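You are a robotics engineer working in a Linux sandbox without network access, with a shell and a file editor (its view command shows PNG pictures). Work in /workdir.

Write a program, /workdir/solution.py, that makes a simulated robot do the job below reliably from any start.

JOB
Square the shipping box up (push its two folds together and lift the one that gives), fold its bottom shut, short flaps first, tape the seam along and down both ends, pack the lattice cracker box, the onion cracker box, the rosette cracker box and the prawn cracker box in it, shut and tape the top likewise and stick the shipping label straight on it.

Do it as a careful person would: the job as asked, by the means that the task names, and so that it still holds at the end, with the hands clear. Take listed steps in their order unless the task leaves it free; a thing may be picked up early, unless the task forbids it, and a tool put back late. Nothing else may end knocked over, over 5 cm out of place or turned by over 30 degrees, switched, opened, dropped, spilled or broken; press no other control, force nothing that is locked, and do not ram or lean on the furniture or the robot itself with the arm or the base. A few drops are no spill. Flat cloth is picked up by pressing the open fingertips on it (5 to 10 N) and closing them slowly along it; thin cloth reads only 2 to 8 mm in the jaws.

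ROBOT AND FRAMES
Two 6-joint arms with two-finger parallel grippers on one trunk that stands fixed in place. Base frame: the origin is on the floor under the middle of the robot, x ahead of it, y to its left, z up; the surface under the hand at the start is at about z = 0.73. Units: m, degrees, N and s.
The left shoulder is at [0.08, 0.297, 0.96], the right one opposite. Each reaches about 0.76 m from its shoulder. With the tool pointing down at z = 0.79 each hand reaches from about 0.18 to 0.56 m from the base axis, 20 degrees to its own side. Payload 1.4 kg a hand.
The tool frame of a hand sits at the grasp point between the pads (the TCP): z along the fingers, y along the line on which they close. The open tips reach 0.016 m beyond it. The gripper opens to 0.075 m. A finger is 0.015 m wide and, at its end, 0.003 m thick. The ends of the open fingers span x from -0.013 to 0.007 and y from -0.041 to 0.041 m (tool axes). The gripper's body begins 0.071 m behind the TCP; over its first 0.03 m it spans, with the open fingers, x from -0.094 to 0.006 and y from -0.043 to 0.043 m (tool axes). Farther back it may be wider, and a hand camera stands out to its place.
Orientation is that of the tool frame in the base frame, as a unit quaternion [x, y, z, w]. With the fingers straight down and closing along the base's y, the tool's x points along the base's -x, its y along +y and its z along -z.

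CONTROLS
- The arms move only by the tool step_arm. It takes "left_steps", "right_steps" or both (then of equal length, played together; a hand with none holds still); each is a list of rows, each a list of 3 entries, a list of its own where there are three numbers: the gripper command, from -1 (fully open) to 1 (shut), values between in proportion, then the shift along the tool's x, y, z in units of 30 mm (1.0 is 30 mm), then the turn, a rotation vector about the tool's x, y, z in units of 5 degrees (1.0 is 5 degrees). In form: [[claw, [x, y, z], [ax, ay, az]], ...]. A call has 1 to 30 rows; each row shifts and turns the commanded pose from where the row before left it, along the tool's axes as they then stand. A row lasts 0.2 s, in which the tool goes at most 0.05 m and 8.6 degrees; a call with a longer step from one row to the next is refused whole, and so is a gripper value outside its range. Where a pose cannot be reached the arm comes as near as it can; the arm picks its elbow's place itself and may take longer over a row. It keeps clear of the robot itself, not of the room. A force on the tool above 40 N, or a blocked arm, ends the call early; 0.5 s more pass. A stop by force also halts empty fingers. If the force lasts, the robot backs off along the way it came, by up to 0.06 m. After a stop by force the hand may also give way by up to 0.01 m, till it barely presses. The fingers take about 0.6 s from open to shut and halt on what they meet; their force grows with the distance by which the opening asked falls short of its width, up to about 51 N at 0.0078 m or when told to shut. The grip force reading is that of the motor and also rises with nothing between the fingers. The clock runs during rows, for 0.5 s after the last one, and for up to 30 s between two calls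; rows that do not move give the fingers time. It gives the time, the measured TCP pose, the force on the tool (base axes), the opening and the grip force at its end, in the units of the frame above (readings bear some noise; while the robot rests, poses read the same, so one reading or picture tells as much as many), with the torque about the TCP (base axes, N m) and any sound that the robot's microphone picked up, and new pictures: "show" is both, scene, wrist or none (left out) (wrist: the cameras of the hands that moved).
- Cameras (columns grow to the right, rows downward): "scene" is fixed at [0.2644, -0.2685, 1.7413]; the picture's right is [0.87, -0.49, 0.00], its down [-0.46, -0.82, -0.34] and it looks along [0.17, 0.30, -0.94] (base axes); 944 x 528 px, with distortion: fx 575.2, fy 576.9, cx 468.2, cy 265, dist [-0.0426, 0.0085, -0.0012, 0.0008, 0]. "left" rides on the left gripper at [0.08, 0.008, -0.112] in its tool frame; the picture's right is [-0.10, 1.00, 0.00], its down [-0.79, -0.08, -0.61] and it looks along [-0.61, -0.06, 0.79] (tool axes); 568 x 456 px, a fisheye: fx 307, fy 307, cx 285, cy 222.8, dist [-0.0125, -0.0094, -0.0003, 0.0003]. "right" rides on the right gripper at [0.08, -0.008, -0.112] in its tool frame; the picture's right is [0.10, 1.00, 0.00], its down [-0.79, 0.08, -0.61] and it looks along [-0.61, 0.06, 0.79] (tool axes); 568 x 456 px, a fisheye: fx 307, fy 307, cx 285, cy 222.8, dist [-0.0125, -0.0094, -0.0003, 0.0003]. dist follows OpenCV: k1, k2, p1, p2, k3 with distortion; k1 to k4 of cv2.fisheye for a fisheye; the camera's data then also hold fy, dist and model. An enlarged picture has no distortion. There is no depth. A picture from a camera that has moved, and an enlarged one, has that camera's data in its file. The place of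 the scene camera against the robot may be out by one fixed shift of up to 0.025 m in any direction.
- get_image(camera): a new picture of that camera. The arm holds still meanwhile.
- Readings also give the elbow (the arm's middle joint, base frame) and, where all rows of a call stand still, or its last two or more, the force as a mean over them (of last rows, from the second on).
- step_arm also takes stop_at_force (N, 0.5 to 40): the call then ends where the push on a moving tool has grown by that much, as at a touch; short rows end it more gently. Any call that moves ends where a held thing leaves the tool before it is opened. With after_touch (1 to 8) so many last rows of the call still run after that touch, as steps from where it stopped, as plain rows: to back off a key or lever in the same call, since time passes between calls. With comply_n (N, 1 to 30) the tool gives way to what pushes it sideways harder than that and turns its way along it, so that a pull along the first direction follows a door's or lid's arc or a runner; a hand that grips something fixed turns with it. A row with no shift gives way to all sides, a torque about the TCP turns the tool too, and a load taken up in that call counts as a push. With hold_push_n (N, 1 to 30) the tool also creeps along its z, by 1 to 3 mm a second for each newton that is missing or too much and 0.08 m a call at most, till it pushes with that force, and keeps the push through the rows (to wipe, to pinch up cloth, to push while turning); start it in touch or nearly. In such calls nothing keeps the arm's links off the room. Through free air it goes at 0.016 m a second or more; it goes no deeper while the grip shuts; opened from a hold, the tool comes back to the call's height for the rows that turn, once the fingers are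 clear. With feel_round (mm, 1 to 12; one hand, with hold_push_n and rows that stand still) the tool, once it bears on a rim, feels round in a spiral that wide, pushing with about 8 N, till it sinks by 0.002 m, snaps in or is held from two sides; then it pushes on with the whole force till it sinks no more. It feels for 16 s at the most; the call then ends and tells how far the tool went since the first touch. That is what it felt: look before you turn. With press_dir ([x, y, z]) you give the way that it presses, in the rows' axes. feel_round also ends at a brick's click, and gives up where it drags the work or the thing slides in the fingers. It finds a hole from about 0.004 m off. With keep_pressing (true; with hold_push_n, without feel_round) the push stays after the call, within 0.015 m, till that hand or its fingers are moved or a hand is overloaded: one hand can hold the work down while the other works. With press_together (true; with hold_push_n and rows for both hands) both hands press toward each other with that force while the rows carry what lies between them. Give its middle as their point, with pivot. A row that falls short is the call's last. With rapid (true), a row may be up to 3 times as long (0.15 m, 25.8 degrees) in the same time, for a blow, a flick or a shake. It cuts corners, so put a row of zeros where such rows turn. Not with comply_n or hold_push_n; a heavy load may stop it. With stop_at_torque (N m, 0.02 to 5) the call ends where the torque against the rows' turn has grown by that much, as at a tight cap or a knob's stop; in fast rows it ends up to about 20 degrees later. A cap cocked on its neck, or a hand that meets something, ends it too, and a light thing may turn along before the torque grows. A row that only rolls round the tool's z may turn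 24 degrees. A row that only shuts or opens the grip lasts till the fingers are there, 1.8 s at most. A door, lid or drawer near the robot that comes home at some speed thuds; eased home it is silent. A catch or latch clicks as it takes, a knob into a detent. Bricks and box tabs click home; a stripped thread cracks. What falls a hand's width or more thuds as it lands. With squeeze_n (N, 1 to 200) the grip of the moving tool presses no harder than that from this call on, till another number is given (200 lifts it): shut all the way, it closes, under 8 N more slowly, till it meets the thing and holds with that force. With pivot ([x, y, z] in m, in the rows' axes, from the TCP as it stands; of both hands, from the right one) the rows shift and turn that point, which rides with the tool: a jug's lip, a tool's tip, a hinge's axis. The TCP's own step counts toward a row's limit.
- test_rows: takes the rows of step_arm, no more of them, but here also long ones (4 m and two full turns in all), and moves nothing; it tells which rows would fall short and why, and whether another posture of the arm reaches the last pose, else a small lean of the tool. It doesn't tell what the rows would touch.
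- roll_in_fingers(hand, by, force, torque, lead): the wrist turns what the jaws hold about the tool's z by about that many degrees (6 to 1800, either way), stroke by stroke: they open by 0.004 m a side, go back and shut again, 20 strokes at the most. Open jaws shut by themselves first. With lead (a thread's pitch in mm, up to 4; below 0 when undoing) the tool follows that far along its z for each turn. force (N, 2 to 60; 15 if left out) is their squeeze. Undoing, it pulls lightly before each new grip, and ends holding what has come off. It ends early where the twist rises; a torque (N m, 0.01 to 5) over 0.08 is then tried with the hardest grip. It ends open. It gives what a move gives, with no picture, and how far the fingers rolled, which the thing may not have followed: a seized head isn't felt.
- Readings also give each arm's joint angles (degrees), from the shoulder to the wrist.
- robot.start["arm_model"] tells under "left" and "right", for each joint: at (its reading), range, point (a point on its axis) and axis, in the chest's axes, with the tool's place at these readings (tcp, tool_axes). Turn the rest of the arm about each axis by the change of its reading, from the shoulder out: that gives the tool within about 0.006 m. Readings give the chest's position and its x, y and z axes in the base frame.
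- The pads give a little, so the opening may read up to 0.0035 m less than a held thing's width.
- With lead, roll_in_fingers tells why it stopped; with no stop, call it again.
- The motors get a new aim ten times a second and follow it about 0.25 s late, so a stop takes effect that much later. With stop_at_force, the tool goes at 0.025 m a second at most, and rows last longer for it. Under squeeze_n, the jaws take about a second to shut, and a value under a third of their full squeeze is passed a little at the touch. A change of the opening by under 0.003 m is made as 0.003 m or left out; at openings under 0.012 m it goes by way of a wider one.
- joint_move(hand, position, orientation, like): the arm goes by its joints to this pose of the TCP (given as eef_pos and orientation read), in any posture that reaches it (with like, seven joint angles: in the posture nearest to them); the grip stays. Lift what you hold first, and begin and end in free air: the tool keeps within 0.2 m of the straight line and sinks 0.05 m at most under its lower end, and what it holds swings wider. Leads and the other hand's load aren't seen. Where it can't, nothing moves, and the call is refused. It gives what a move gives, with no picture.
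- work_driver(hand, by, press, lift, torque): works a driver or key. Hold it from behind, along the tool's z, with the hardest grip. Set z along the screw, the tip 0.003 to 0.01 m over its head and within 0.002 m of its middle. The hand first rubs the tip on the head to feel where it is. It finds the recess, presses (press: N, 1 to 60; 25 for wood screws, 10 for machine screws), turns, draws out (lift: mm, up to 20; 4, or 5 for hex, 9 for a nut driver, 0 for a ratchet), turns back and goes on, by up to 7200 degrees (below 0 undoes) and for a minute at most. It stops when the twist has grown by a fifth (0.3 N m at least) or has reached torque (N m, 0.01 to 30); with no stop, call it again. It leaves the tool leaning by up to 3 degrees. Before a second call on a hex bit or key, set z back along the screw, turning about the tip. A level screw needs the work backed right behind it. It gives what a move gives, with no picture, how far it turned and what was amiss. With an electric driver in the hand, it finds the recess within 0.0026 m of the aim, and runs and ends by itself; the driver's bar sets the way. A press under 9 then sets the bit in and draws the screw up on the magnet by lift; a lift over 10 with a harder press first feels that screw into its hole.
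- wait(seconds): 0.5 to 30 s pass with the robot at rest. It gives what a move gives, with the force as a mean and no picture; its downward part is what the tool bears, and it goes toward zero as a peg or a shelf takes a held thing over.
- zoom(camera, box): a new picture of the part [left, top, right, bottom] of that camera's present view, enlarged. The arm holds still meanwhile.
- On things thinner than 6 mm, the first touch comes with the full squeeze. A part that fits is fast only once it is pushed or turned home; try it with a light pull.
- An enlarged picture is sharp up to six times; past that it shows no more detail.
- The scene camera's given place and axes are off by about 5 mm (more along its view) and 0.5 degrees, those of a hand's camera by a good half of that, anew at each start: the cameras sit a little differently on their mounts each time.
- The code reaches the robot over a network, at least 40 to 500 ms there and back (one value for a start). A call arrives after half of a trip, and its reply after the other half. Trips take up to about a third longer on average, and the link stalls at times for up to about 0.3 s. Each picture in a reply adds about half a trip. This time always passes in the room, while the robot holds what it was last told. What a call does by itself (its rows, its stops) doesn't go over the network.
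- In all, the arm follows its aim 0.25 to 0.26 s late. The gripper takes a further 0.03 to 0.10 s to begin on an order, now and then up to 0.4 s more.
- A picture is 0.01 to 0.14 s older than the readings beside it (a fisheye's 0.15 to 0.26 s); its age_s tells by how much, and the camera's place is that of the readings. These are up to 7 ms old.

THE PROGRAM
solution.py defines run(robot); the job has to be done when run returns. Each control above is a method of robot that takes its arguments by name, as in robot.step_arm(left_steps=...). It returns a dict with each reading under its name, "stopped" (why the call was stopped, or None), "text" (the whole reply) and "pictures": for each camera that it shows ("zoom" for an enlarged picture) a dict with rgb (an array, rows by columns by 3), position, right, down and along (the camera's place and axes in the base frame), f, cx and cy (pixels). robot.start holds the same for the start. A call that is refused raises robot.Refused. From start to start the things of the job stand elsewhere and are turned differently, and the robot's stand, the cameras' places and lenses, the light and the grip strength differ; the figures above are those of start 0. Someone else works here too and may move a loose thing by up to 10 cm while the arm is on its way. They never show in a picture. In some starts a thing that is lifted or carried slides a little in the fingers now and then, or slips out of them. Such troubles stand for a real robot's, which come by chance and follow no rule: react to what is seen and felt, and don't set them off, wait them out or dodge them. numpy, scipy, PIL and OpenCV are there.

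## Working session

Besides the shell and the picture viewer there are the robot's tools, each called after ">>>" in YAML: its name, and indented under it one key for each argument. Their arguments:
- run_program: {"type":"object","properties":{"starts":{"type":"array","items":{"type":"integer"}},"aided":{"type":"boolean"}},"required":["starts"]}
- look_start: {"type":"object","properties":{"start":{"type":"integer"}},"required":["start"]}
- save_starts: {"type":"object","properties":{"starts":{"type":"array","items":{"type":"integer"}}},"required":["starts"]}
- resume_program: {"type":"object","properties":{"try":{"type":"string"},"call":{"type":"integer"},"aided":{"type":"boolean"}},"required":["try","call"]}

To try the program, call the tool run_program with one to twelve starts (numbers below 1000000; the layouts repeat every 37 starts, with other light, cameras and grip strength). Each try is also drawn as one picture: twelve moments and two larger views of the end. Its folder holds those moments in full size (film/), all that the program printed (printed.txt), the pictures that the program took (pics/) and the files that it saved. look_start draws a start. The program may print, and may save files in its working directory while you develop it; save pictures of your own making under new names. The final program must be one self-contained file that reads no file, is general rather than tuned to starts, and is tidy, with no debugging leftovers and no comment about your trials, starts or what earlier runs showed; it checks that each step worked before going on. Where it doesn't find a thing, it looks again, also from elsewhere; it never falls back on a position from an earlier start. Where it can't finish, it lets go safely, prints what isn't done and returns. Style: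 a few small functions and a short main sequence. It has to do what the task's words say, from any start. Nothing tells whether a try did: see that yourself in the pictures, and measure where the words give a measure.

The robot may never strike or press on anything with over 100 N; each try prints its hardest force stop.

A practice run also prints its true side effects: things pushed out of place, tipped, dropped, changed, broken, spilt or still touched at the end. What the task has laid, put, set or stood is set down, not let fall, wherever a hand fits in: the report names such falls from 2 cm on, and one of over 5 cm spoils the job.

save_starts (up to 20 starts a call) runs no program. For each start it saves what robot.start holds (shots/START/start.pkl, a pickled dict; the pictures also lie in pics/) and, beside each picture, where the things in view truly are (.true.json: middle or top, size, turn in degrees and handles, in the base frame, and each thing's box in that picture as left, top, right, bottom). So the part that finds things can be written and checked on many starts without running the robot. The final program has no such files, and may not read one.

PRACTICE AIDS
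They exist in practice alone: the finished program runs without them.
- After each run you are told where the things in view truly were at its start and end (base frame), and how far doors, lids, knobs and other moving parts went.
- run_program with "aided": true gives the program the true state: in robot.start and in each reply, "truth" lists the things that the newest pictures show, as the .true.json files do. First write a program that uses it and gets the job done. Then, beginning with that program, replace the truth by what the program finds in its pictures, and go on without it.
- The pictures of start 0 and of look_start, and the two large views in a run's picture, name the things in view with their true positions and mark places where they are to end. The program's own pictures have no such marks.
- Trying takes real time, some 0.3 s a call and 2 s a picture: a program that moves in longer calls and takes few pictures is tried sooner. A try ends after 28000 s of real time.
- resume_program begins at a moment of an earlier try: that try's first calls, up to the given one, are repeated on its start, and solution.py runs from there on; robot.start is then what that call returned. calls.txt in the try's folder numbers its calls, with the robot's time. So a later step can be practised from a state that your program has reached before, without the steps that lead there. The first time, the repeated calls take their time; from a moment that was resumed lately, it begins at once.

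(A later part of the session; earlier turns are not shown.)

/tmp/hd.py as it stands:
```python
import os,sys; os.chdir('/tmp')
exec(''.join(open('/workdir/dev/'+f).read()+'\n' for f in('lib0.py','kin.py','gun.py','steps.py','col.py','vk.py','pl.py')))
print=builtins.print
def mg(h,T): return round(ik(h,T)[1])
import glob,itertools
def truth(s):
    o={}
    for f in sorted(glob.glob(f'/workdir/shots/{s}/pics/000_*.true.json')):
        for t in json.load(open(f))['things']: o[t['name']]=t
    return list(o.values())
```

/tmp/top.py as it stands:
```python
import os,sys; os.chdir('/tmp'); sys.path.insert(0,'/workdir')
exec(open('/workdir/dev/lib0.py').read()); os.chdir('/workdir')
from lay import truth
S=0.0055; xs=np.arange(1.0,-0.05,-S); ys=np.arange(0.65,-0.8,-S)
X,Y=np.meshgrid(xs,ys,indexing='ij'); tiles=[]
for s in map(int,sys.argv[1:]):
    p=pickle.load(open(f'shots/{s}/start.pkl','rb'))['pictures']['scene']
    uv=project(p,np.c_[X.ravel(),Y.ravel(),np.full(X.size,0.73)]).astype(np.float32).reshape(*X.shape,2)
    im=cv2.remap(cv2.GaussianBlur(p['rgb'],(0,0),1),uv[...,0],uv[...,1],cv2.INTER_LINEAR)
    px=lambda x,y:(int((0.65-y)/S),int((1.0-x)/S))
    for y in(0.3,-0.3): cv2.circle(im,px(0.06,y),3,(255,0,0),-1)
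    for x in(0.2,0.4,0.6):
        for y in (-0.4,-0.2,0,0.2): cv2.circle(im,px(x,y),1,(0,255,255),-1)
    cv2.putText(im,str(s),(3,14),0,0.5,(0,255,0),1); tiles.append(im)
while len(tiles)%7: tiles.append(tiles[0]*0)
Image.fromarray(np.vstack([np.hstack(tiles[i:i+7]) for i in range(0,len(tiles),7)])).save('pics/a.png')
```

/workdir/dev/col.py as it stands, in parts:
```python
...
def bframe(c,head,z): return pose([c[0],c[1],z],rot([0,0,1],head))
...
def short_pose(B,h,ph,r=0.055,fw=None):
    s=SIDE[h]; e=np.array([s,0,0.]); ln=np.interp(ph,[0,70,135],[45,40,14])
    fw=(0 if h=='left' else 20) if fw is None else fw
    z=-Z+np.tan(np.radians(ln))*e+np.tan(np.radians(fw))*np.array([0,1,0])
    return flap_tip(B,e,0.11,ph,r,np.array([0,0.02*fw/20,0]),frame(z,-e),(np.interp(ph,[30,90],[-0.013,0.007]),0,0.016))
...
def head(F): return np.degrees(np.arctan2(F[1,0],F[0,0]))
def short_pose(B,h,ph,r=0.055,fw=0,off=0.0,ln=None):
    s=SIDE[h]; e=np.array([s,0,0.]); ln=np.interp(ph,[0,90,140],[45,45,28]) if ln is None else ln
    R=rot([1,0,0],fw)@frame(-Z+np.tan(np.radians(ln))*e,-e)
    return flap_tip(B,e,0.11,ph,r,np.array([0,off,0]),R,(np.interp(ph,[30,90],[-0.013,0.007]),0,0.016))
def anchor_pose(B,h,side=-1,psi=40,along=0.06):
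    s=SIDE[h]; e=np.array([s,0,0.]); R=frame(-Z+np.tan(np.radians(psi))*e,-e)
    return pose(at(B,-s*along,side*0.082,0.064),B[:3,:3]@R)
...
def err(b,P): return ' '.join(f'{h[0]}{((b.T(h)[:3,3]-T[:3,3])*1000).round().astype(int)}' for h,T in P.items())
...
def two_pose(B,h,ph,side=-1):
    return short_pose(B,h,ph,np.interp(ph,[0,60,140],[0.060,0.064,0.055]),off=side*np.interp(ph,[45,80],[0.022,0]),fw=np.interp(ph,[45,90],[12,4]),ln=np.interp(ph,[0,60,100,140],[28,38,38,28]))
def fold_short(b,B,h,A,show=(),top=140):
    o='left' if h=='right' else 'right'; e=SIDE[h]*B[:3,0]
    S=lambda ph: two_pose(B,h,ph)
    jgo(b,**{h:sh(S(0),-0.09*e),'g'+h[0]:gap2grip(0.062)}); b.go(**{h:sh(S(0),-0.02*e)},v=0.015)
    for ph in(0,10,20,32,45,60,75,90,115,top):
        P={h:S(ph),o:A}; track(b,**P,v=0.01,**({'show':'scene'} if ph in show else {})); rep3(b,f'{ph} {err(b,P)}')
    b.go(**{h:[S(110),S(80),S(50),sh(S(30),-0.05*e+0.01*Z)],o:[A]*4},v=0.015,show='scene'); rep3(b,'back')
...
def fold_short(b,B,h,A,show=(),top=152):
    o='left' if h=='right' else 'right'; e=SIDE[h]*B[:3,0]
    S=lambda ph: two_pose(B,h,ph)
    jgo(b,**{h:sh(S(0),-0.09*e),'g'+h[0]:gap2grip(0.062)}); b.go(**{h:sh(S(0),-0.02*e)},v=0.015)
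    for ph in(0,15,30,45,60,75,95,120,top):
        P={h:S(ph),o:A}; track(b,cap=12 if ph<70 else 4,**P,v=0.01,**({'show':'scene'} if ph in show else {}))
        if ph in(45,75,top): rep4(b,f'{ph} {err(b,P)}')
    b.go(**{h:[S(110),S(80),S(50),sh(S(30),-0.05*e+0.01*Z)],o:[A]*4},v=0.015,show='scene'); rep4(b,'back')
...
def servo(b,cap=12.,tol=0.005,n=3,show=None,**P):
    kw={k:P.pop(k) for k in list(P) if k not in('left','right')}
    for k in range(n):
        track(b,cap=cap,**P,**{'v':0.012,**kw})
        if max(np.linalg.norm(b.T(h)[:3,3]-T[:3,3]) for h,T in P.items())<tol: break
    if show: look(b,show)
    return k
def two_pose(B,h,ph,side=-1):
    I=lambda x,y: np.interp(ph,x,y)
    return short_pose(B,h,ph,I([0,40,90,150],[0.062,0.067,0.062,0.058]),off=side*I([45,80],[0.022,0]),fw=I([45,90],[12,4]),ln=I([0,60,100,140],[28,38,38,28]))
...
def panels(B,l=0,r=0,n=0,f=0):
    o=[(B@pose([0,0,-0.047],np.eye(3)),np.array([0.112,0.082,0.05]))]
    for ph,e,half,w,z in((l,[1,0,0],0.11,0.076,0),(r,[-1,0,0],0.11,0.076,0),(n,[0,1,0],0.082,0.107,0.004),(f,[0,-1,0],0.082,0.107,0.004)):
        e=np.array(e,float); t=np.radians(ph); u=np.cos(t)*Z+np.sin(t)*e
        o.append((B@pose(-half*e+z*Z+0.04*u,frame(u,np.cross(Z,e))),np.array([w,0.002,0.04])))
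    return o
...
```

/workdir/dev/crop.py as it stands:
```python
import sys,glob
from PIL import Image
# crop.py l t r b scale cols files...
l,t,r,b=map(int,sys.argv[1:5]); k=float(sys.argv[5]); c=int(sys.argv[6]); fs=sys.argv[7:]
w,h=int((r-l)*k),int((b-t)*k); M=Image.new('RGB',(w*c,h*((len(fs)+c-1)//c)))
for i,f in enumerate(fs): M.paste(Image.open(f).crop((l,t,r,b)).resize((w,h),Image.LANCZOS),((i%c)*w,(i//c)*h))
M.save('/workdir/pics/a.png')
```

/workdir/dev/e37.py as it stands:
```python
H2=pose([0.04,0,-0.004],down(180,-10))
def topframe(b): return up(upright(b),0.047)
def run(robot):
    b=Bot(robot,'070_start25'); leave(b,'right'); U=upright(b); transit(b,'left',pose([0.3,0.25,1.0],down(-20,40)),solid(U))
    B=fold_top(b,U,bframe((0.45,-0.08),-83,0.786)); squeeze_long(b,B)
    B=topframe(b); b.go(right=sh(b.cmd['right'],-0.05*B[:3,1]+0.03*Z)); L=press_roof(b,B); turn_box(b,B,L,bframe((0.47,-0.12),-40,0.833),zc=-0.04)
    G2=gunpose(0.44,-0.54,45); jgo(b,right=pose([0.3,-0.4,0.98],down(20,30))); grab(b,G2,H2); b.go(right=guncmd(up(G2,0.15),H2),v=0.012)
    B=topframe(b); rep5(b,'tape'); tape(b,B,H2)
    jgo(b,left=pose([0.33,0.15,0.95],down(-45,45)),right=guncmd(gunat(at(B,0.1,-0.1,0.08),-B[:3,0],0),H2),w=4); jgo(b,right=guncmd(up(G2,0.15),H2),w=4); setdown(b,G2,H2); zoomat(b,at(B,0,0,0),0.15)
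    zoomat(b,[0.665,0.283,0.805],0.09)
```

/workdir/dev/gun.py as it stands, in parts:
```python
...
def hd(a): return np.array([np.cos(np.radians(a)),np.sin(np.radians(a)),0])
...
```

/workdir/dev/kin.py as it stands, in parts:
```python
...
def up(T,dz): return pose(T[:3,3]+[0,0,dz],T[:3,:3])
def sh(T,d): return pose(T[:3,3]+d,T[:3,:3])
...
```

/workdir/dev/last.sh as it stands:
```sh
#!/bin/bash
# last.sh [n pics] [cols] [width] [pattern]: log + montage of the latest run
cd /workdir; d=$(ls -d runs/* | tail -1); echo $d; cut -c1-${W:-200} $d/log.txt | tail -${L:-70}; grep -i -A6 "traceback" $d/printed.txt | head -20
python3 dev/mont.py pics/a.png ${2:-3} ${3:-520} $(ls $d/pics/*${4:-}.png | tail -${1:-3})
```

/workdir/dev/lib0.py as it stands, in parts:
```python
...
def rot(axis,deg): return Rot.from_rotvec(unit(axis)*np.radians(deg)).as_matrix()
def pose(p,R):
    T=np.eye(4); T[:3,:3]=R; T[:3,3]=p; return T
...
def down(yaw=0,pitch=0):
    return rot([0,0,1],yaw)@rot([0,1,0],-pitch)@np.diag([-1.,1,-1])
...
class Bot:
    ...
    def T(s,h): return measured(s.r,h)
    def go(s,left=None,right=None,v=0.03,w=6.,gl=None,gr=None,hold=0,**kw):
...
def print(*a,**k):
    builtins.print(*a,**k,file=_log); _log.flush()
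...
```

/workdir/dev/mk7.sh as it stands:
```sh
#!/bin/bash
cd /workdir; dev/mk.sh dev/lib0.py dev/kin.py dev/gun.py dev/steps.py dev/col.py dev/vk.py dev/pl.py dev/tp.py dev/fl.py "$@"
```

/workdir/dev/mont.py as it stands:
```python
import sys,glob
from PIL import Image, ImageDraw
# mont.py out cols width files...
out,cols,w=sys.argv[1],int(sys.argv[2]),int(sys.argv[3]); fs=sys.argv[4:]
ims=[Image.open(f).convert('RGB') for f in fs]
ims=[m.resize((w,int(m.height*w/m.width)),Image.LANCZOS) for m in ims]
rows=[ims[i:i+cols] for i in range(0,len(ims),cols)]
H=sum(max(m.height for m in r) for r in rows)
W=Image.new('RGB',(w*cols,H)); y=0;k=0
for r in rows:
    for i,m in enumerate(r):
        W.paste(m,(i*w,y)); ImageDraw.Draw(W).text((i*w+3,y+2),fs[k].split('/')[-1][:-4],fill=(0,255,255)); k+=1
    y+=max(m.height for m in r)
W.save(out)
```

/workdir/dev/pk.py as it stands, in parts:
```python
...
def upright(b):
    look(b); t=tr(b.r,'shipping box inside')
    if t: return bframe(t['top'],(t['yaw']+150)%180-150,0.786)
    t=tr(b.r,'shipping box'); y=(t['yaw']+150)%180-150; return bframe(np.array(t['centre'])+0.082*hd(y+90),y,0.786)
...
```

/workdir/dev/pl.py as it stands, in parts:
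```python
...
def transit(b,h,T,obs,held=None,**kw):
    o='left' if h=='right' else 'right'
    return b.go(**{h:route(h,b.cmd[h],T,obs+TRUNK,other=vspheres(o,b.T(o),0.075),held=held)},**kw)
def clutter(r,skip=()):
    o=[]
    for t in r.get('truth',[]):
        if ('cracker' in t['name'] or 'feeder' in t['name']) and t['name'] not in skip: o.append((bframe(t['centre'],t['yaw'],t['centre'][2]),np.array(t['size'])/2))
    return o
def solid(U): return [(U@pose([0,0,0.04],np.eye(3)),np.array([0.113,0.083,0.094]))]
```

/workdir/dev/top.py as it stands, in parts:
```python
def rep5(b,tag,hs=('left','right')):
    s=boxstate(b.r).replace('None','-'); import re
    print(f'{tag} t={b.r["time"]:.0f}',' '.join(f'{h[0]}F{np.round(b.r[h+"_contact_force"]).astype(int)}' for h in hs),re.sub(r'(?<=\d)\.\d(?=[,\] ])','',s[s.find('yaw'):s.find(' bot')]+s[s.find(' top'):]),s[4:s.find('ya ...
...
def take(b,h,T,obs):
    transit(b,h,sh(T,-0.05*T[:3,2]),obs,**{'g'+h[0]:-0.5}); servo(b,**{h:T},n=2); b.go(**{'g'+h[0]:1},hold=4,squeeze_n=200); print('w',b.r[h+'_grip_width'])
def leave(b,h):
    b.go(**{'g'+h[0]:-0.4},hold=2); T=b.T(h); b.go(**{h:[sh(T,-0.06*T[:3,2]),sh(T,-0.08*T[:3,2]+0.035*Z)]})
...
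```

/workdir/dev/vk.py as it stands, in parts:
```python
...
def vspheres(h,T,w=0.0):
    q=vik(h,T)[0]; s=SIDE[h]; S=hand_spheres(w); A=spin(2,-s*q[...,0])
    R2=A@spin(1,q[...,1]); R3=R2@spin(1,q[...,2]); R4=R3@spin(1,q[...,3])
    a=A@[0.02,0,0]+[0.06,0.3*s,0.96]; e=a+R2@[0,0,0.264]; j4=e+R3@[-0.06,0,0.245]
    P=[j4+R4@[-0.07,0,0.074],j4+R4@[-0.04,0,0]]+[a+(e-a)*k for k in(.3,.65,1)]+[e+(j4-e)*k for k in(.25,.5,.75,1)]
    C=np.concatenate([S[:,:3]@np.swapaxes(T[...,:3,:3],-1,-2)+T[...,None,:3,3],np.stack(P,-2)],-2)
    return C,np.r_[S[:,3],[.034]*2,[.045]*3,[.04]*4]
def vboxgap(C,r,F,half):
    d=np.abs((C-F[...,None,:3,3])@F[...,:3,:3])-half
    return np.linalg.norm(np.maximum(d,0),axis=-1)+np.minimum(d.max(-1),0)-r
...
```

View /workdir/pics/a.png

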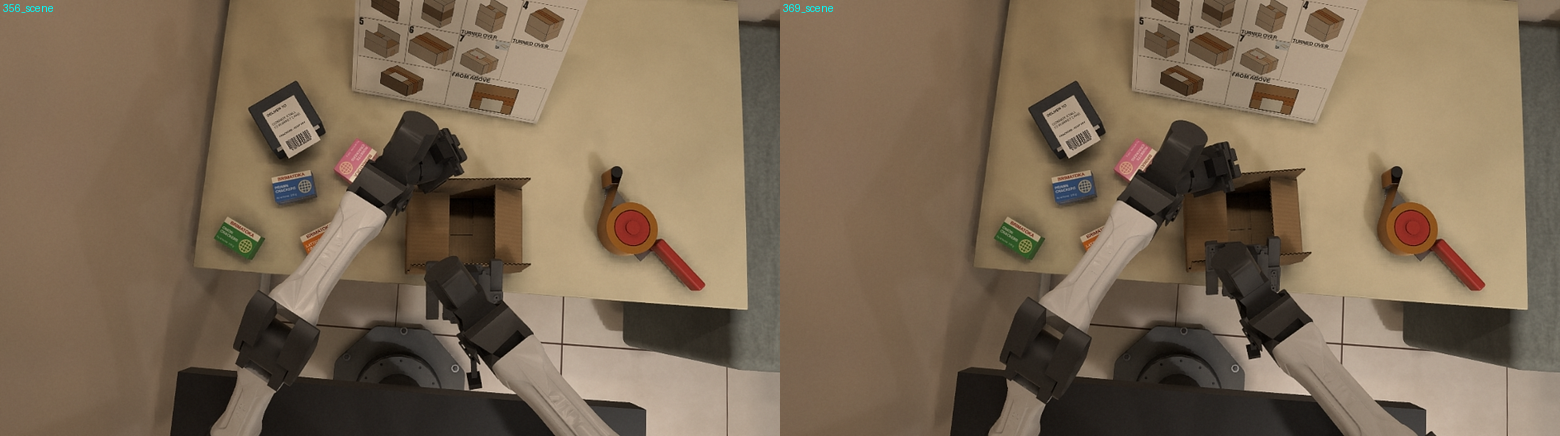

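```bash
cd /workdir; head -8 runs/076_start25/log.txt | cut -c1-170; d=runs/076_start25/pics; ls $d/*scene.png | tail -12 | xargs -n1 basename| tr '\n' ' '; python3 dev/crop.py 420 130 800 400 2 2 $(ls $d/*scene.png | tail -8 | head -4)
```

```text
w 0.0025
[ 0.447 -0.079  0.786] -83.0
ff l[1 1 9] r[ 3 -4 -3] t=493 lF[-1 -1  2] rF[0 2 1] yaw 97 tilt 89 wall 87 top [-0, 170, -1, -0] [0.372, -0.092, 0.783]  
back t=496 lF[ 1 -2 -1] rF[0 0 0] yaw 97 tilt 90 wall 87 top [-0, 94, -1, -0] [0.371, -0.091, 0.783]  
w 0.0027
45 r[ 3 -7 -1] l[1 4 0] t=526 lF[-2  7  2] rF[ 0 -9  2] yaw 99 tilt 90 wall 87 top [25, 93, 1, -0] [0.376, -0.084, 0.783]  
95 r[-1 -7 13] l[0 2 0] t=533 lF[-4 11  6] rF[ -3 -13  16] yaw 100 tilt 90 wall 87 top [70, 92, 0, -0] [0.376, -0.085, 0.783]  
swing 44 r[ 26 -13  13] l[ 2 -2 11] t=542 lF[-13  18  17] rF[ 6 -8  8] yaw 101 tilt 92 wall 92 top [76, 91, 22, -0] [0.4, -0.089, 0.788]  
292_scene.png 295_scene.png 302_scene.png 317_scene.png 318_scene.png 334_scene.png 341_scene.png 348_scene.png 349_scene.png 352_scene.png 356_scene.png 369_scene.png 
```

View /workdir/pics/a.png

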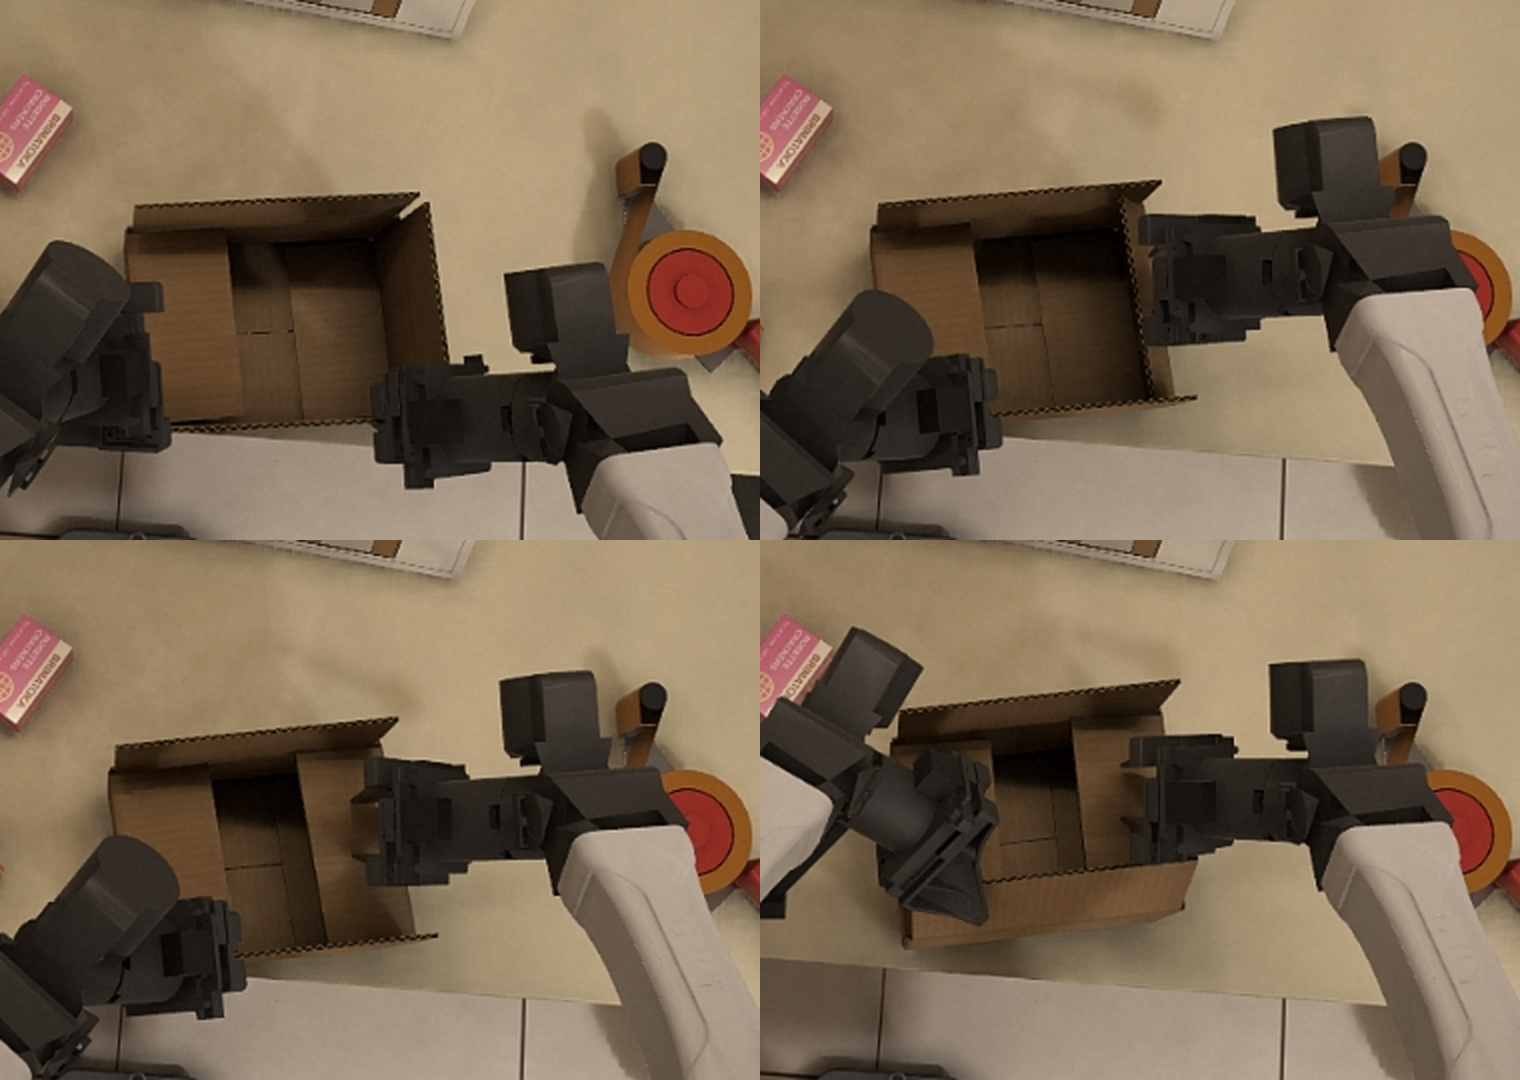

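```bash
cd /workdir
cat >> dev/top.py <<'E'
def swing(B,side,ph,psi=52,along=0.06):
    Hn=B@pose([0,side*0.082,0.004],np.eye(3)); return Hn@pose([0,0,0],rot([1,0,0],side*ph))@np.linalg.inv(Hn)@anchor_pose(B,'left',side,psi=psi,along=along)
def fold_top(b,U,to):
    B=up(U,0.047); take(b,'right',anchor_pose(B,'right',along=0.07),solid(U)); B=up(to,0.047); A=anchor_pose(B,'right',along=0.07)
    b.go(right=up(A,0.005),v=0.015); servo(b,right=A,n=2); U=upright(b); B=up(U,0.047); A=b.T('right'); print(U[:3,3],head(U))
    transit(b,'left',sh(two_pose(B,'left',0),-0.06*B[:3,0]),solid(U)+clutter(b.r)); fold_short(b,B,'left',A,top=166)
    U=upright(b); B=up(U,0.047); A=swing(B,1,0); take(b,'left',A,solid(U)); leave(b,'right'); e=-B[:3,0]
    S=lambda ph: short_pose(B,'right',ph,np.interp(ph,[0,40,60,95],[0.062,0.067,0.065,0.052]),off=0,fw=0,ln=np.interp(ph,[0,60,90],[30,40,48]))
    transit(b,'right',sh(S(0),-0.04*e),solid(U),gr=1)
    for ph in(0,15,30,45,60,80,97):
        P=dict(right=S(ph),left=A); servo(b,cap=12,n=2,**P,show='scene' if ph in(45,97) else None)
        if ph in(45,97): rep5(b,f'{ph} {err(b,P)}')
    for side,top in((1,48),(-1,44)):
        if side<0: take(b,'left',swing(B,-1,0),solid(U))
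        for ph in(15,30,top):
            P=dict(right=S(97),left=swing(B,side,ph)); servo(b,cap=12,n=2,**P,show='scene' if ph==top else None)
        rep5(b,f'swing {ph} {err(b,P)}'); b.go(left=swing(B,side,0.58*top-6),v=0.015); leave(b,'left')
    b.go(right=[S(80),S(50),sh(S(30),-0.05*e+0.01*Z)],v=0.015)
    U=upright(b); rep5(b,'free'); return up(U,0.047)
E
dev/mk7.sh dev/pk.py dev/top.py dev/e37.py
```

```text
(no output)
```

>>> resume_program:
  try: "070_start25"
  call: 236
  aided: true

```text
start 25: the program crashed; ended at 600 s after 89 calls; force stops 0; side effects: order carton front top is still touched; order carton back top is still touched; picture: runs/077_start25/film.png
truly, at the start (base frame, m): shipping box middle [0.487, -0.078, 0.732], turned -96.0 degrees; lattice cracker box middle [0.438, 0.198, 0.749], turned -59.0 degrees; shipping box inside top [0.443, -0.074, 0.813], turned -96.0 degrees; onion cracker box middle [0.428, 0.38, 0.749], turned -116.0 degrees; rosette cracker box middle [0.608, 0.143, 0.749], turned 148.0 degrees; prawn cracker box middle [0.547, 0.274, 0.749], turned -74.0 degrees; shipping label middle [0.665, 0.283, 0.805], turned -54.0 degrees; shipping box left bottom flap middle [0.403, -0.04, 0.738], turned to 0.0 degrees (shut 90.0, open 0.0); shipping box front bottom flap middle [0.396, -0.069, 0.732], turned to 0.0 degrees (shut 90.0, open 0.0); shipping box back bottom flap middle [0.381, -0.229, 0.741], turned to 0.0 degrees (shut 90.0, open 0.0); shipping box left wall middle [0.49, -0.048, 0.738], turned to 2.0 degrees (shut 90.0, open 0.0); shipping box back wall middle [0.472, -0.238, 0.741], turned to 178.0 degrees (shut 90.0, open 0.0); label feeder middle [0.686, 0.298, 0.767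], turned -54.0 degrees; shipping box left top flap middle [0.577, -0.057, 0.738], turned to 0.0 degrees (shut 90.0, open 0.0); shipping box front top flap middle [0.578, -0.087, 0.732], turned to 0.0 degrees (shut 90.0, open 0.0); shipping box back top flap middle [0.562, -0.247, 0.741], turned to 0.0 degrees (shut 90.0, open 0.0)
truly, at the end (base frame, m): shipping box middle [0.386, -0.096, 0.783], turned 109.0 degrees; lattice cracker box middle [0.438, 0.198, 0.749], turned -59.0 degrees; shipping box inside top [0.464, -0.07, 0.738], turned 109.0 degrees; onion cracker box middle [0.428, 0.38, 0.749], turned -116.0 degrees; rosette cracker box middle [0.612, 0.147, 0.749], turned 149.0 degrees; prawn cracker box middle [0.547, 0.274, 0.749], turned -74.0 degrees; shipping label middle [0.665, 0.283, 0.805], turned -54.0 degrees; shipping box front top flap middle [0.391, -0.094, 0.874], turned to 7.1 degrees (shut 90.0, open 0.0); shipping box back top flap middle [0.528, -0.044, 0.871], turned to 19.3 degrees (shut 90.0, open 0.0); shipping box right top flap middle [0.441, 0.0, 0.829], turned to 90.7 degrees (shut 90.0, open 0.0); shipping box left top flap middle [0.486, -0.136, 0.838], turned to 78.2 degrees (shut 90.0, open 0.0); shipping box front bottom flap middle [0.425, -0.083, 0.732], turned to 89.9 degrees (shut 90.0, open 0.0); shipping box right wall middle [0.428, 0.038, 0.783], turned to 88.7 degrees (shut 90.0, open 0.0); shipping box back bottom flap middle [0.501, -0.053, 0.732], turned to 89.7 degrees (shut 90.0, open 0.0); shipping box left wall middle [0.499, -0.174, 0.783], turned to 88.7 degrees (shut 90.0, open 0.0); shipping box left bottom flap middle [0.485, -0.136, 0.736], turned to 89.7 degrees (shut 90.0, open 0.0)
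truly, parts that move: shipping box left bottom flap turns from 90 (shut) to 0 (open) degrees: 0 at the start, 0 to 89.9 on the way, 89.7 at the end; shipping box front bottom flap turns from 90 (shut) to 0 (open) degrees: 0 at the start, 0 to 90.2 on the way, 89.9 at the end; shipping box back bottom flap turns from 90 (shut) to 0 (open) degrees: 0 at the start, 0 to 89.7 on the way, 89.7 at the end; shipping box left wall turns from 90 (shut) to 0 (open) degrees: 2 at the start, 2 to 88.7 on the way, 88.7 at the end; shipping box back wall turns from 90 (shut) to 0 (open) degrees: 178 at the start, 91.3 to 178 on the way, 91.3 at the end; shipping box left top flap turns from 90 (shut) to 0 (open) degrees: 0 at the start, -0.8 to 93.9 on the way, 78.2 at the end; shipping box front top flap turns from 90 (shut) to 0 (open) degrees: 0 at the start, -2.6 to 7.1 on the way, 7.1 at the end; shipping box back top flap turns from 90 (shut) to 0 (open) degrees: 0 at the start, -2.7 to 47.3 on the way, 19.3 at the end
Traceback (most recent call last):
  File "solution.py", line 795, in run
    B=fold_top(b,U,bframe((0.45,-0.08),-83,0.786)); squeeze_long(b,B)
                                                    ~~~~~~~~~~~~^^^^^
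  File "solution.py", line 769, in squeeze_long
    P=S(ph); k=servo(b,cap=14,n=3,**P,show='scene' if ph in(40,94) else None); rep4(b,f'{ph} {k} {err(b,P)}'); assert ph<40 or tr(b.r,'shipping box front top flap')['now']>20
                                                                                                                      ^^^^^^^^^^^^^^^^^^^^^^^^^^^^^^^^^^^^^^^^^^^^^^^^^^^^^^^^
AssertionError
```

```bash
cd /workdir; L=100 W=1500 dev/last.sh 2 2 780 | sed 's/tilt .. //' | tail -n +7
```

```text
45 r[-1  3  2] l[0 4 0] t=525 lF[-1  4  1] rF[ 1 -4  3] yaw 99 wall 87 top [36, 90, -1, -1] [0.372, -0.084, 0.785]  
97 r[-1  5  2] l[ 0 -4  0] t=532 lF[-1  3  1] rF[-1  0  3] yaw 99 wall 87 top [88, 90, -1, -0] [0.374, -0.093, 0.784]  
swing 48 r[-1 -1 -1] l[ 2 -1  5] t=540 lF[ 0 -2  6] rF[ 2 -1  3] yaw 98 wall 87 top [91, 90, -1, 47] [0.373, -0.089, 0.784]  
w 0.0
swing 44 r[ 0  0 -1] l[-1 -1 17] t=561 lF[-5  3 10] rF[-2  0  3] yaw 103 wall 87 top [90, 90, -1, 20] [0.364, -0.096, 0.784]  
free t=570 lF[-1 -1 -1] rF[-3  1  0] yaw 103 wall 87 top [76, 90, -1, 20] [0.363, -0.096, 0.782]  
ready t=585 lF[-2  0  0] rF[-1 -2  0] yaw 103 wall 87 top [76, 90, -1, 20] [0.363, -0.096, 0.782]  
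0 1 l[ 0 -2  2] r[1 0 0] t=588 lF[ 1  0 -1] rF[-2 -1 -1] yaw 103 wall 87 top [76, 90, 0, 20] [0.363, -0.096, 0.783]  
15 2 l[ 6 -1  6] r[-2 -1  1] t=592 lF[ 5 -2  1] rF[-3 -2  6] yaw 105 wall 87 top [76, 90, 0, 20] [0.371, -0.095, 0.783]  
28 2 l[19  3 13] r[-2  2  3] t=595 lF[8 2 4] rF[-14  -7  19] yaw 106 wall 88 top [77, 90, 6, 17] [0.373, -0.093, 0.783]  
40 2 l[31  2 23] r[ -5  -1 -14] t=599 lF[9 0 4] rF[-9  3  3] yaw 109 wall 88 top [78, 90, 7, 19] [0.386, -0.096, 0.783]  
Traceback (most recent call last):
  File "solution.py", line 795, in run
    B=fold_top(b,U,bframe((0.45,-0.08),-83,0.786)); squeeze_long(b,B)
```

View /workdir/pics/a.png

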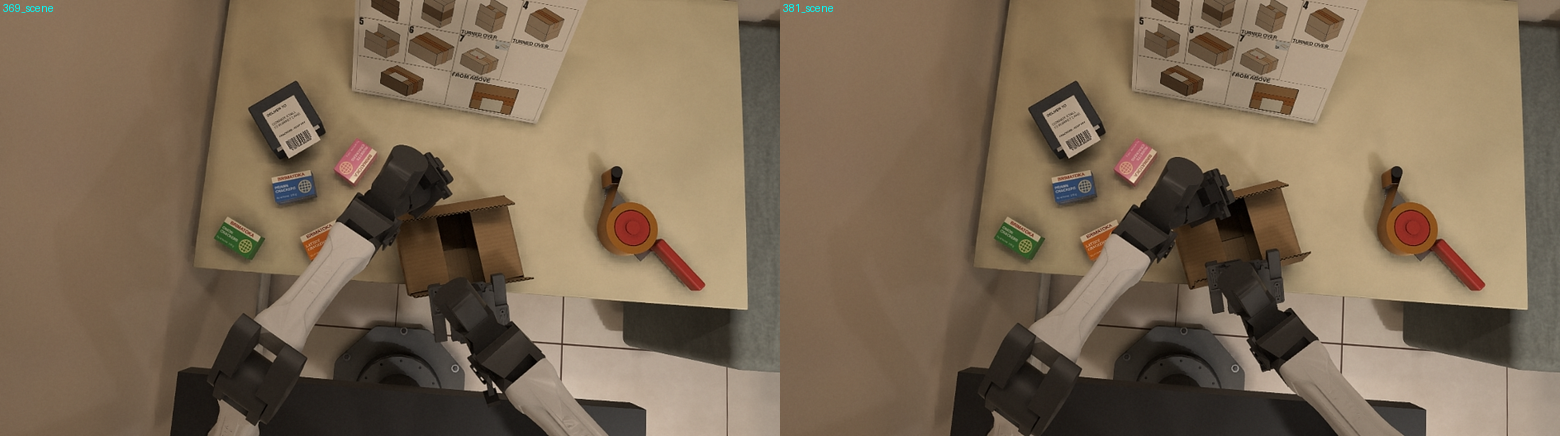

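```bash
cd /workdir; cat >> dev/top.py <<'E'
def take(b,h,T,obs):
    transit(b,h,sh(T,-0.07*T[:3,2]+0.03*Z),obs,**{'g'+h[0]:-0.6}); servo(b,**{h:sh(T,-0.045*T[:3,2]+0.012*Z)},n=1,show='scene'); servo(b,**{h:T},n=2,show='scene'); rep5(b,'take '+err(b,{h:T})); b.go(**{'g'+h[0]:1},hold=4,squeeze_n=200); assert b.r[h+'_grip_width']>0.001
E
dev/mk7.sh dev/pk.py dev/top.py dev/e37.py
```

```text
(no output)
```

>>> resume_program:
  try: "070_start25"
  call: 236
  aided: true

```text
start 25: the program crashed; ended at 744 s after 174 calls; force stops 1, the hardest at 44 N; side effects: order carton back top is still touched; order gun is still touched; picture: runs/078_start25/film.png
truly, at the start (base frame, m): shipping box middle [0.487, -0.078, 0.732], turned -96.0 degrees; lattice cracker box middle [0.438, 0.198, 0.749], turned -59.0 degrees; shipping box inside top [0.443, -0.074, 0.813], turned -96.0 degrees; onion cracker box middle [0.428, 0.38, 0.749], turned -116.0 degrees; rosette cracker box middle [0.608, 0.143, 0.749], turned 148.0 degrees; prawn cracker box middle [0.547, 0.274, 0.749], turned -74.0 degrees; shipping label middle [0.665, 0.283, 0.805], turned -54.0 degrees; shipping box left bottom flap middle [0.403, -0.04, 0.738], turned to 0.0 degrees (shut 90.0, open 0.0); shipping box front bottom flap middle [0.396, -0.069, 0.732], turned to 0.0 degrees (shut 90.0, open 0.0); shipping box back bottom flap middle [0.381, -0.229, 0.741], turned to 0.0 degrees (shut 90.0, open 0.0); shipping box left wall middle [0.49, -0.048, 0.738], turned to 2.0 degrees (shut 90.0, open 0.0); shipping box back wall middle [0.472, -0.238, 0.741], turned to 178.0 degrees (shut 90.0, open 0.0); label feeder middle [0.686, 0.298, 0.767], turned -54.0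 degrees; shipping box left top flap middle [0.577, -0.057, 0.738], turned to 0.0 degrees (shut 90.0, open 0.0); shipping box front top flap middle [0.578, -0.087, 0.732], turned to 0.0 degrees (shut 90.0, open 0.0); shipping box back top flap middle [0.562, -0.247, 0.741], turned to 0.0 degrees (shut 90.0, open 0.0)
truly, at the end (base frame, m): shipping box middle [0.312, -0.071, 0.795], turned 101.0 degrees; lattice cracker box middle [0.438, 0.198, 0.749], turned -59.0 degrees; shipping box inside top [0.39, -0.058, 0.746], turned 101.0 degrees; onion cracker box middle [0.428, 0.38, 0.749], turned -116.0 degrees; rosette cracker box middle [0.612, 0.147, 0.749], turned 149.0 degrees; prawn cracker box middle [0.547, 0.274, 0.749], turned -74.0 degrees; shipping label middle [0.665, 0.283, 0.805], turned -54.0 degrees; shipping box back top flap middle [0.48, -0.042, 0.878], turned to -4.4 degrees (shut 90.0, open 0.0); red tape gun middle [0.328, -0.053, 0.946], turned -45.0 degrees; shipping box front top flap middle [0.308, -0.069, 0.886], turned to -10.7 degrees (shut 90.0, open 0.0); shipping box back wall middle [0.474, -0.047, 0.787], turned to 87.8 degrees (shut 90.0, open 0.0); shipping box left top flap middle [0.416, -0.155, 0.88], turned to 15.0 degrees (shut 90.0, open 0.0); shipping box right top flap middle [0.38, 0.013, 0.834], turned to 90.8 degrees (shut 90.0, open 0.0); shipping box back bottom flap middle [0.432, -0.057, 0.738], turned to 89.6 degrees (shut 90.0, open 0.0); shipping box left wall middle [0.414, -0.169, 0.795], turned to 92.2 degrees (shut 90.0, open 0.0); shipping box right wall middle [0.372, 0.051, 0.787], turned to 92.2 degrees (shut 90.0, open 0.0)
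truly, parts that move: shipping box left bottom flap turns from 90 (shut) to 0 (open) degrees: 0 at the start, 0 to 89.9 on the way, 89.7 at the end; shipping box front bottom flap turns from 90 (shut) to 0 (open) degrees: 0 at the start, 0 to 90.2 on the way, 89.7 at the end; shipping box back bottom flap turns from 90 (shut) to 0 (open) degrees: 0 at the start, 0 to 89.7 on the way, 89.6 at the end; shipping box left wall turns from 90 (shut) to 0 (open) degrees: 2 at the start, 2 to 92.3 on the way, 92.2 at the end; shipping box back wall turns from 90 (shut) to 0 (open) degrees: 178 at the start, 87.7 to 178 on the way, 87.8 at the end; shipping box left top flap turns from 90 (shut) to 0 (open) degrees: 0 at the start, -0.8 to 98.8 on the way, 15 at the end; shipping box front top flap turns from 90 (shut) to 0 (open) degrees: 0 at the start, -21.2 to 85.6 on the way, -10.7 at the end; shipping box back top flap turns from 90 (shut) to 0 (open) degrees: 0 at the start, -13.5 to 90.3 on the way, -4.4 at the end
Traceback (most recent call last):
  File "solution.py", line 800, in run
    B=topframe(b); rep5(b,'tape'); tape(b,B,H2)
                                   ~~~~^^^^^^^^
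  File "solution.py", line 665, in tape
    for z in(-0.014,-0.038,-0.06): x=mv(x+0.004,z,50,fa=4.5)[0]-0.004
                                     ~~^^^^^^^^^^^^^^^^^^^^^
  File "solution.py", line 641, in mv
    b.go(right=R.cmd(gunat(at(B,x,c,z),-a,be)@H,fa*a+fz*Z),v=0.015,**k); R.update(b,gain); p=(roller(b,H)-B[:3,3])@B[:3,:3]
    ~~~~^^^^^^^^^^^^^^^^^^^^^^^^^^^^^^^^^^^^^^^^^^^^^^^^^^^^^^^^^^^^^^^
  File "solution.py", line 47, in go
    A=seq[h][-1]; seq[h]+=[within(h,lerp(A,paths[h][i],(k+1)/m)) for k in range(m)]
                           ~~~~~~^^^^^^^^^^^^^^^^^^^^^^^^^^^^^^^
  File "solution.py", line 188, in within
    assert m>-12,('unreachable',h,q.round(),m)
           ^^^^^
AssertionError: ('unreachable', 'right', array([  44.,   28.,  159., -101.,   90.,  -58.]), np.float64(-12.911346518256849))
```

```bash
cd /workdir; L=100 W=1500 dev/last.sh 2 2 780 | sed 's/tilt .. //' | tail -n +8
```

```text
97 r[-4  4 -1] l[ 0 -5 -1] t=539 lF[-1  1 -2] rF[-2  0  3] yaw 98 wall 87 top [91, 91, -1, -3] [0.371, -0.093, 0.782]  
swing 48 r[-1 -2 -1] l[1 1 4] t=547 lF[-1  2  2] rF[-2  0  2] yaw 97 wall 87 top [91, 91, -1, 45] [0.367, -0.084, 0.782]  
take l[-2  0 -1] t=561 lF[-1  2  1] rF[ 0 -1  1] yaw 98 wall 87 top [90, 91, -1, 19] [0.367, -0.087, 0.783]  
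swing 44 r[9 1 2] l[-10  -3   4] t=572 lF[-9 -2  2] rF[6 1 1] yaw 97 wall 87 top [91, 91, 42, 19] [0.36, -0.097, 0.796]  
free t=581 lF[ 0  0 -2] rF[ 0  0 -2] yaw 97 wall 87 top [88, 91, 20, 19] [0.365, -0.09, 0.782]  
ready t=596 lF[-2  1  1] rF[-2 -1  0] yaw 97 wall 87 top [88, 91, 20, 19] [0.365, -0.09, 0.782]  
0 1 l[ 0 -1 -3] r[3 0 0] t=599 lF[ 0  0 -1] rF[-1  1  0] yaw 97 wall 87 top [88, 91, 20, 19] [0.365, -0.09, 0.782]  
15 1 l[0 0 2] r[ 1 -1 -1] t=601 lF[1 0 0] rF[1 0 0] yaw 97 wall 87 top [88, 91, 20, 21] [0.364, -0.09, 0.782]  
28 1 l[2 1 4] r[-2 -1 -2] t=604 lF[2 0 0] rF[0 0 0] yaw 98 wall 87 top [88, 91, 20, 27] [0.365, -0.091, 0.782]  
40 2 l[ 5 -3  5] r[-3  1 -1] t=607 lF[4 1 2] rF[-3  2  0] yaw 99 wall 87 top [88, 91, 28, 36] [0.367, -0.091, 0.785]  
52 2 l[ 9 -3  9] r[-1  4  1] t=611 lF[ 8 -2  3] rF[-4  2  2] yaw 103 wall 87 top [88, 91, 39, 44] [0.375, -0.097, 0.784]  
64 2 l[13 -1 13] r[ 4 -1  5] t=614 lF[5 0 4] rF[-5  1  4] yaw 116 wall 87 top [88, 91, 42, 54] [0.402, -0.117, 0.784]  
78 2 l[-4 -1  2] r[10  0  8] t=618 lF[0 1 6] rF[-3  1  8] yaw 125 wall 87 top [89, 91, 47, 84] [0.428, -0.128, 0.782]  
94 2 l[ 3 -5  8] r[11  5  8] t=622 lF[0 0 7] rF[1 1 7] yaw 125 wall 87 top [90, 91, 66, 90] [0.428, -0.128, 0.782]  
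rest t=626 lF[0 0 0] rF[ 1  0 -2] yaw 120 wall 87 top [88, 91, 35, 51] [0.418, -0.126, 0.782]  
roof [ 0.0003 -0.0072 -0.0043] t=633 lF[2 1 5] yaw 123 wall 87 top [89, 91, 58, 51] [0.411, -0.135, 0.782]  
roof [ 0.0075 -0.0122  0.0075] t=635 lF[1 0 7] yaw 127 wall 87 top [89, 91, 85, 51] [0.399, -0.138, 0.783]  
roof [-0.0041 -0.0099  0.001 ] t=636 lF[-3  4 11] yaw 126 wall 87 top [88, 91, 41, 40] [0.392, -0.149, 0.791]  
turn r[ 1 -2  3] t=643 lF[2 4 8] rF[-4 -1  0] yaw 136 wall 87 top [88, 91, 41, 40] [0.419, -0.165, 0.784]  
turn r[3 0 4] t=644 lF[1 5 9] rF[-3 -1  0] yaw 143 wall 87 top [88, 91, 41, 42] [0.425, -0.184, 0.784]  
turn r[4 0 4] t=646 lF[0 7 9] rF[-3 -1  1] yaw 149 wall 87 top [88, 91, 41, 45] [0.43, -0.204, 0.784]  
grab 0.0219 r[-1  0 -2]
tape t=668 lF[-1  4  9] rF[ 0  1 -6] yaw 148 wall 87 top [88, 91, 41, 44] [0.422, -0.211, 0.783]  
85,25>[ 84 -56  33]; 85,25>[ 84 -56  31]; 85,25>[ 84 -56  29]; 85,25>[ 84 -55  28]; 85,8>[ 87 -54  10]; 100,30>[ 98 -43  40]; 150,20>[155   0  23]; 140,-58>[144   3 -51]; 140,-58>[138   0 -60]; 122,-58>[114  -2 -67]rip; 122,-30>[111  -1 -38]; 122,-10>[109  -2 -21]; 125,-10>[126   2  -2]; 125,24>[120   0  19]; 91,20>[93 -1 19]; 91,12>[94 -2  5]; 70,12>[90 -2  3]; 40,12>[91  0  1]; 15,12>[ 88 -12   0]; STOPPED stopped in row 9 (left hand): the held thing left the tool; the commanded pose is now the measured one
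-15,12>[-15 -34 -35]snap; -45,12>[-24 -45 -33]; -75,12>[-40 -47 -14]; STOPPED stopped in row 3 (left hand): the force on the tool passed its limit at 44 N (the readings are from after the stop); the commanded pose is now the measured one
STOPPED stopped in row 11 (left hand): the arm was blocked; the commanded pose is now the measured one
[ 0.0021 -0.0298 -0.0453]
-90,12>[-35 -33   9]; -100,12>[-68   9  10]; -110,12>[-83  16   7]; -120,12>[-98  18   1]; -130,12>[-109   16   -5]; -117,-14>[-109   29   -4]; -117,-14>[-121   23   -8]; -117,-14>[-125   12  -11]; -117,-14>[-122    1  -13]; -105,-14>[-87 -37   3]; SHORT ['right hand out of reach, approached as far as the arm can: row 5 (row 5: joint 4 at its end (1 is at the shoulder); short by 0.012 m and 1.0 degrees)']
-87,-38>[-42 -30  14];   clamp right [ 52.  14. 162. -89.  98. -57.] -1
  clamp right [ 50.  19. 161. -94.  95. -58.] -6
  clamp right [ 47.  23. 160. -98.  93. -58.] -10
Traceback (most recent call last):
  File "solution.py", line 800, in run
    B=topframe(b); rep5(b,'tape'); tape(b,B,H2)
```

View /workdir/pics/a.png

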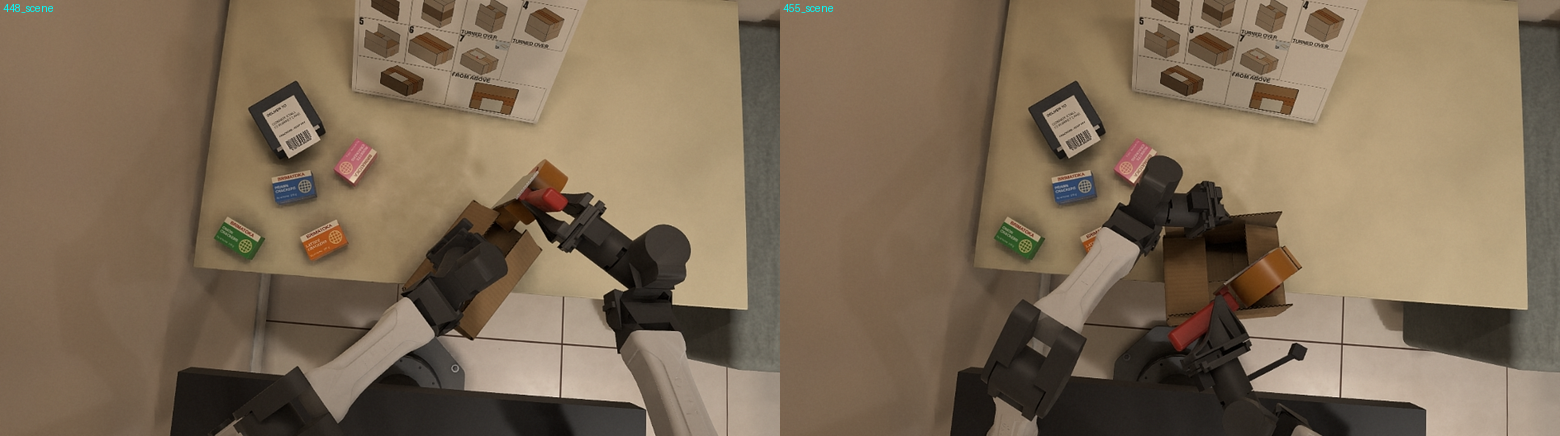

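```bash
cd /workdir
cat > /tmp/t17.py <<'E'
exec(open('/tmp/hd.py').read())
def swing(B,ph,psi,along,r):
    return B@pose([0,0.082,0.004],rot([1,0,0],ph))@pose([-along,0,r],down(0,psi))
for psi,along,r in((52,0.06,0.06),(60,0.085,0.06),(70,0.09,0.06),(80,0.09,0.06),(70,0.09,0.052)):
    B=bframe((0.45,-0.08),-85,0.833); o=''
    for ph in(60,75):
        C,rr=vspheres('left',swing(B,ph,psi,along,r),0.003)
        o+=f" near{min(vboxgap(C,rr,*panels(B,n=n)[3]).min() for n in range(0,91,10))*1000:.0f} body{vboxgap(C,rr,*panels(B)[0]).min()*1000:.0f}"
    print(psi,along,r,o)
    for z in(0.833,0.908): print('   ',z,[[mg('left',swing(bframe(c[:2],c[2],z),p,psi,along,r)) for p in(0,40,75)] for c in((0.45,-0.08,-85),(0.42,-0.1,-85),(0.47,-0.12,-85),(0.45,-0.08,-65),(0.47,-0.12,-45))])
E
python3 /tmp/t17.py
```

```text
52 0.06 0.06  near-16 body19 near-17 body-5
    0.833 [[37, 58, 9], [47, 54, 7], [18, 61, 16], [59, 51, 11], [73, 59, 32]]
    0.908 [[21, 59, 24], [33, 61, 23], [-19, 61, 30], [56, 58, 26], [63, 59, 37]]
60 0.085 0.06  near-3 body20 near-7 body6
    0.833 [[36, 52, 3], [39, 48, 1], [37, 57, 11], [52, 41, 0], [57, 52, 17]]
    0.908 [[36, 54, 20], [39, 54, 18], [23, 57, 25], [52, 47, 17], [66, 58, 31]]
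70 0.09 0.06  near-1 body21 near-6 body7
    0.833 [[28, 42, 1], [30, 40, -3], [30, 45, 8], [47, 30, -8], [47, 33, 6]]
    0.908 [[28, 42, 17], [30, 46, 14], [30, 45, 21], [47, 40, 10], [54, 47, 20]]
80 0.09 0.06  near1 body21 near-4 body8
    0.833 [[21, 31, 0], [24, 26, -4], [24, 35, 6], [36, 14, -12], [27, 15, -3]]
    0.908 [[21, 31, 14], [24, 35, 11], [24, 35, 19], [43, 34, 5], [45, 34, 11]]
70 0.09 0.052  near3 body17 near-7 body5
    0.833 [[28, 41, 2], [30, 39, -2], [30, 45, 9], [47, 28, -7], [46, 31, 5]]
    0.908 [[28, 41, 17], [30, 46, 14], [30, 45, 22], [47, 40, 10], [53, 47, 19]]
```

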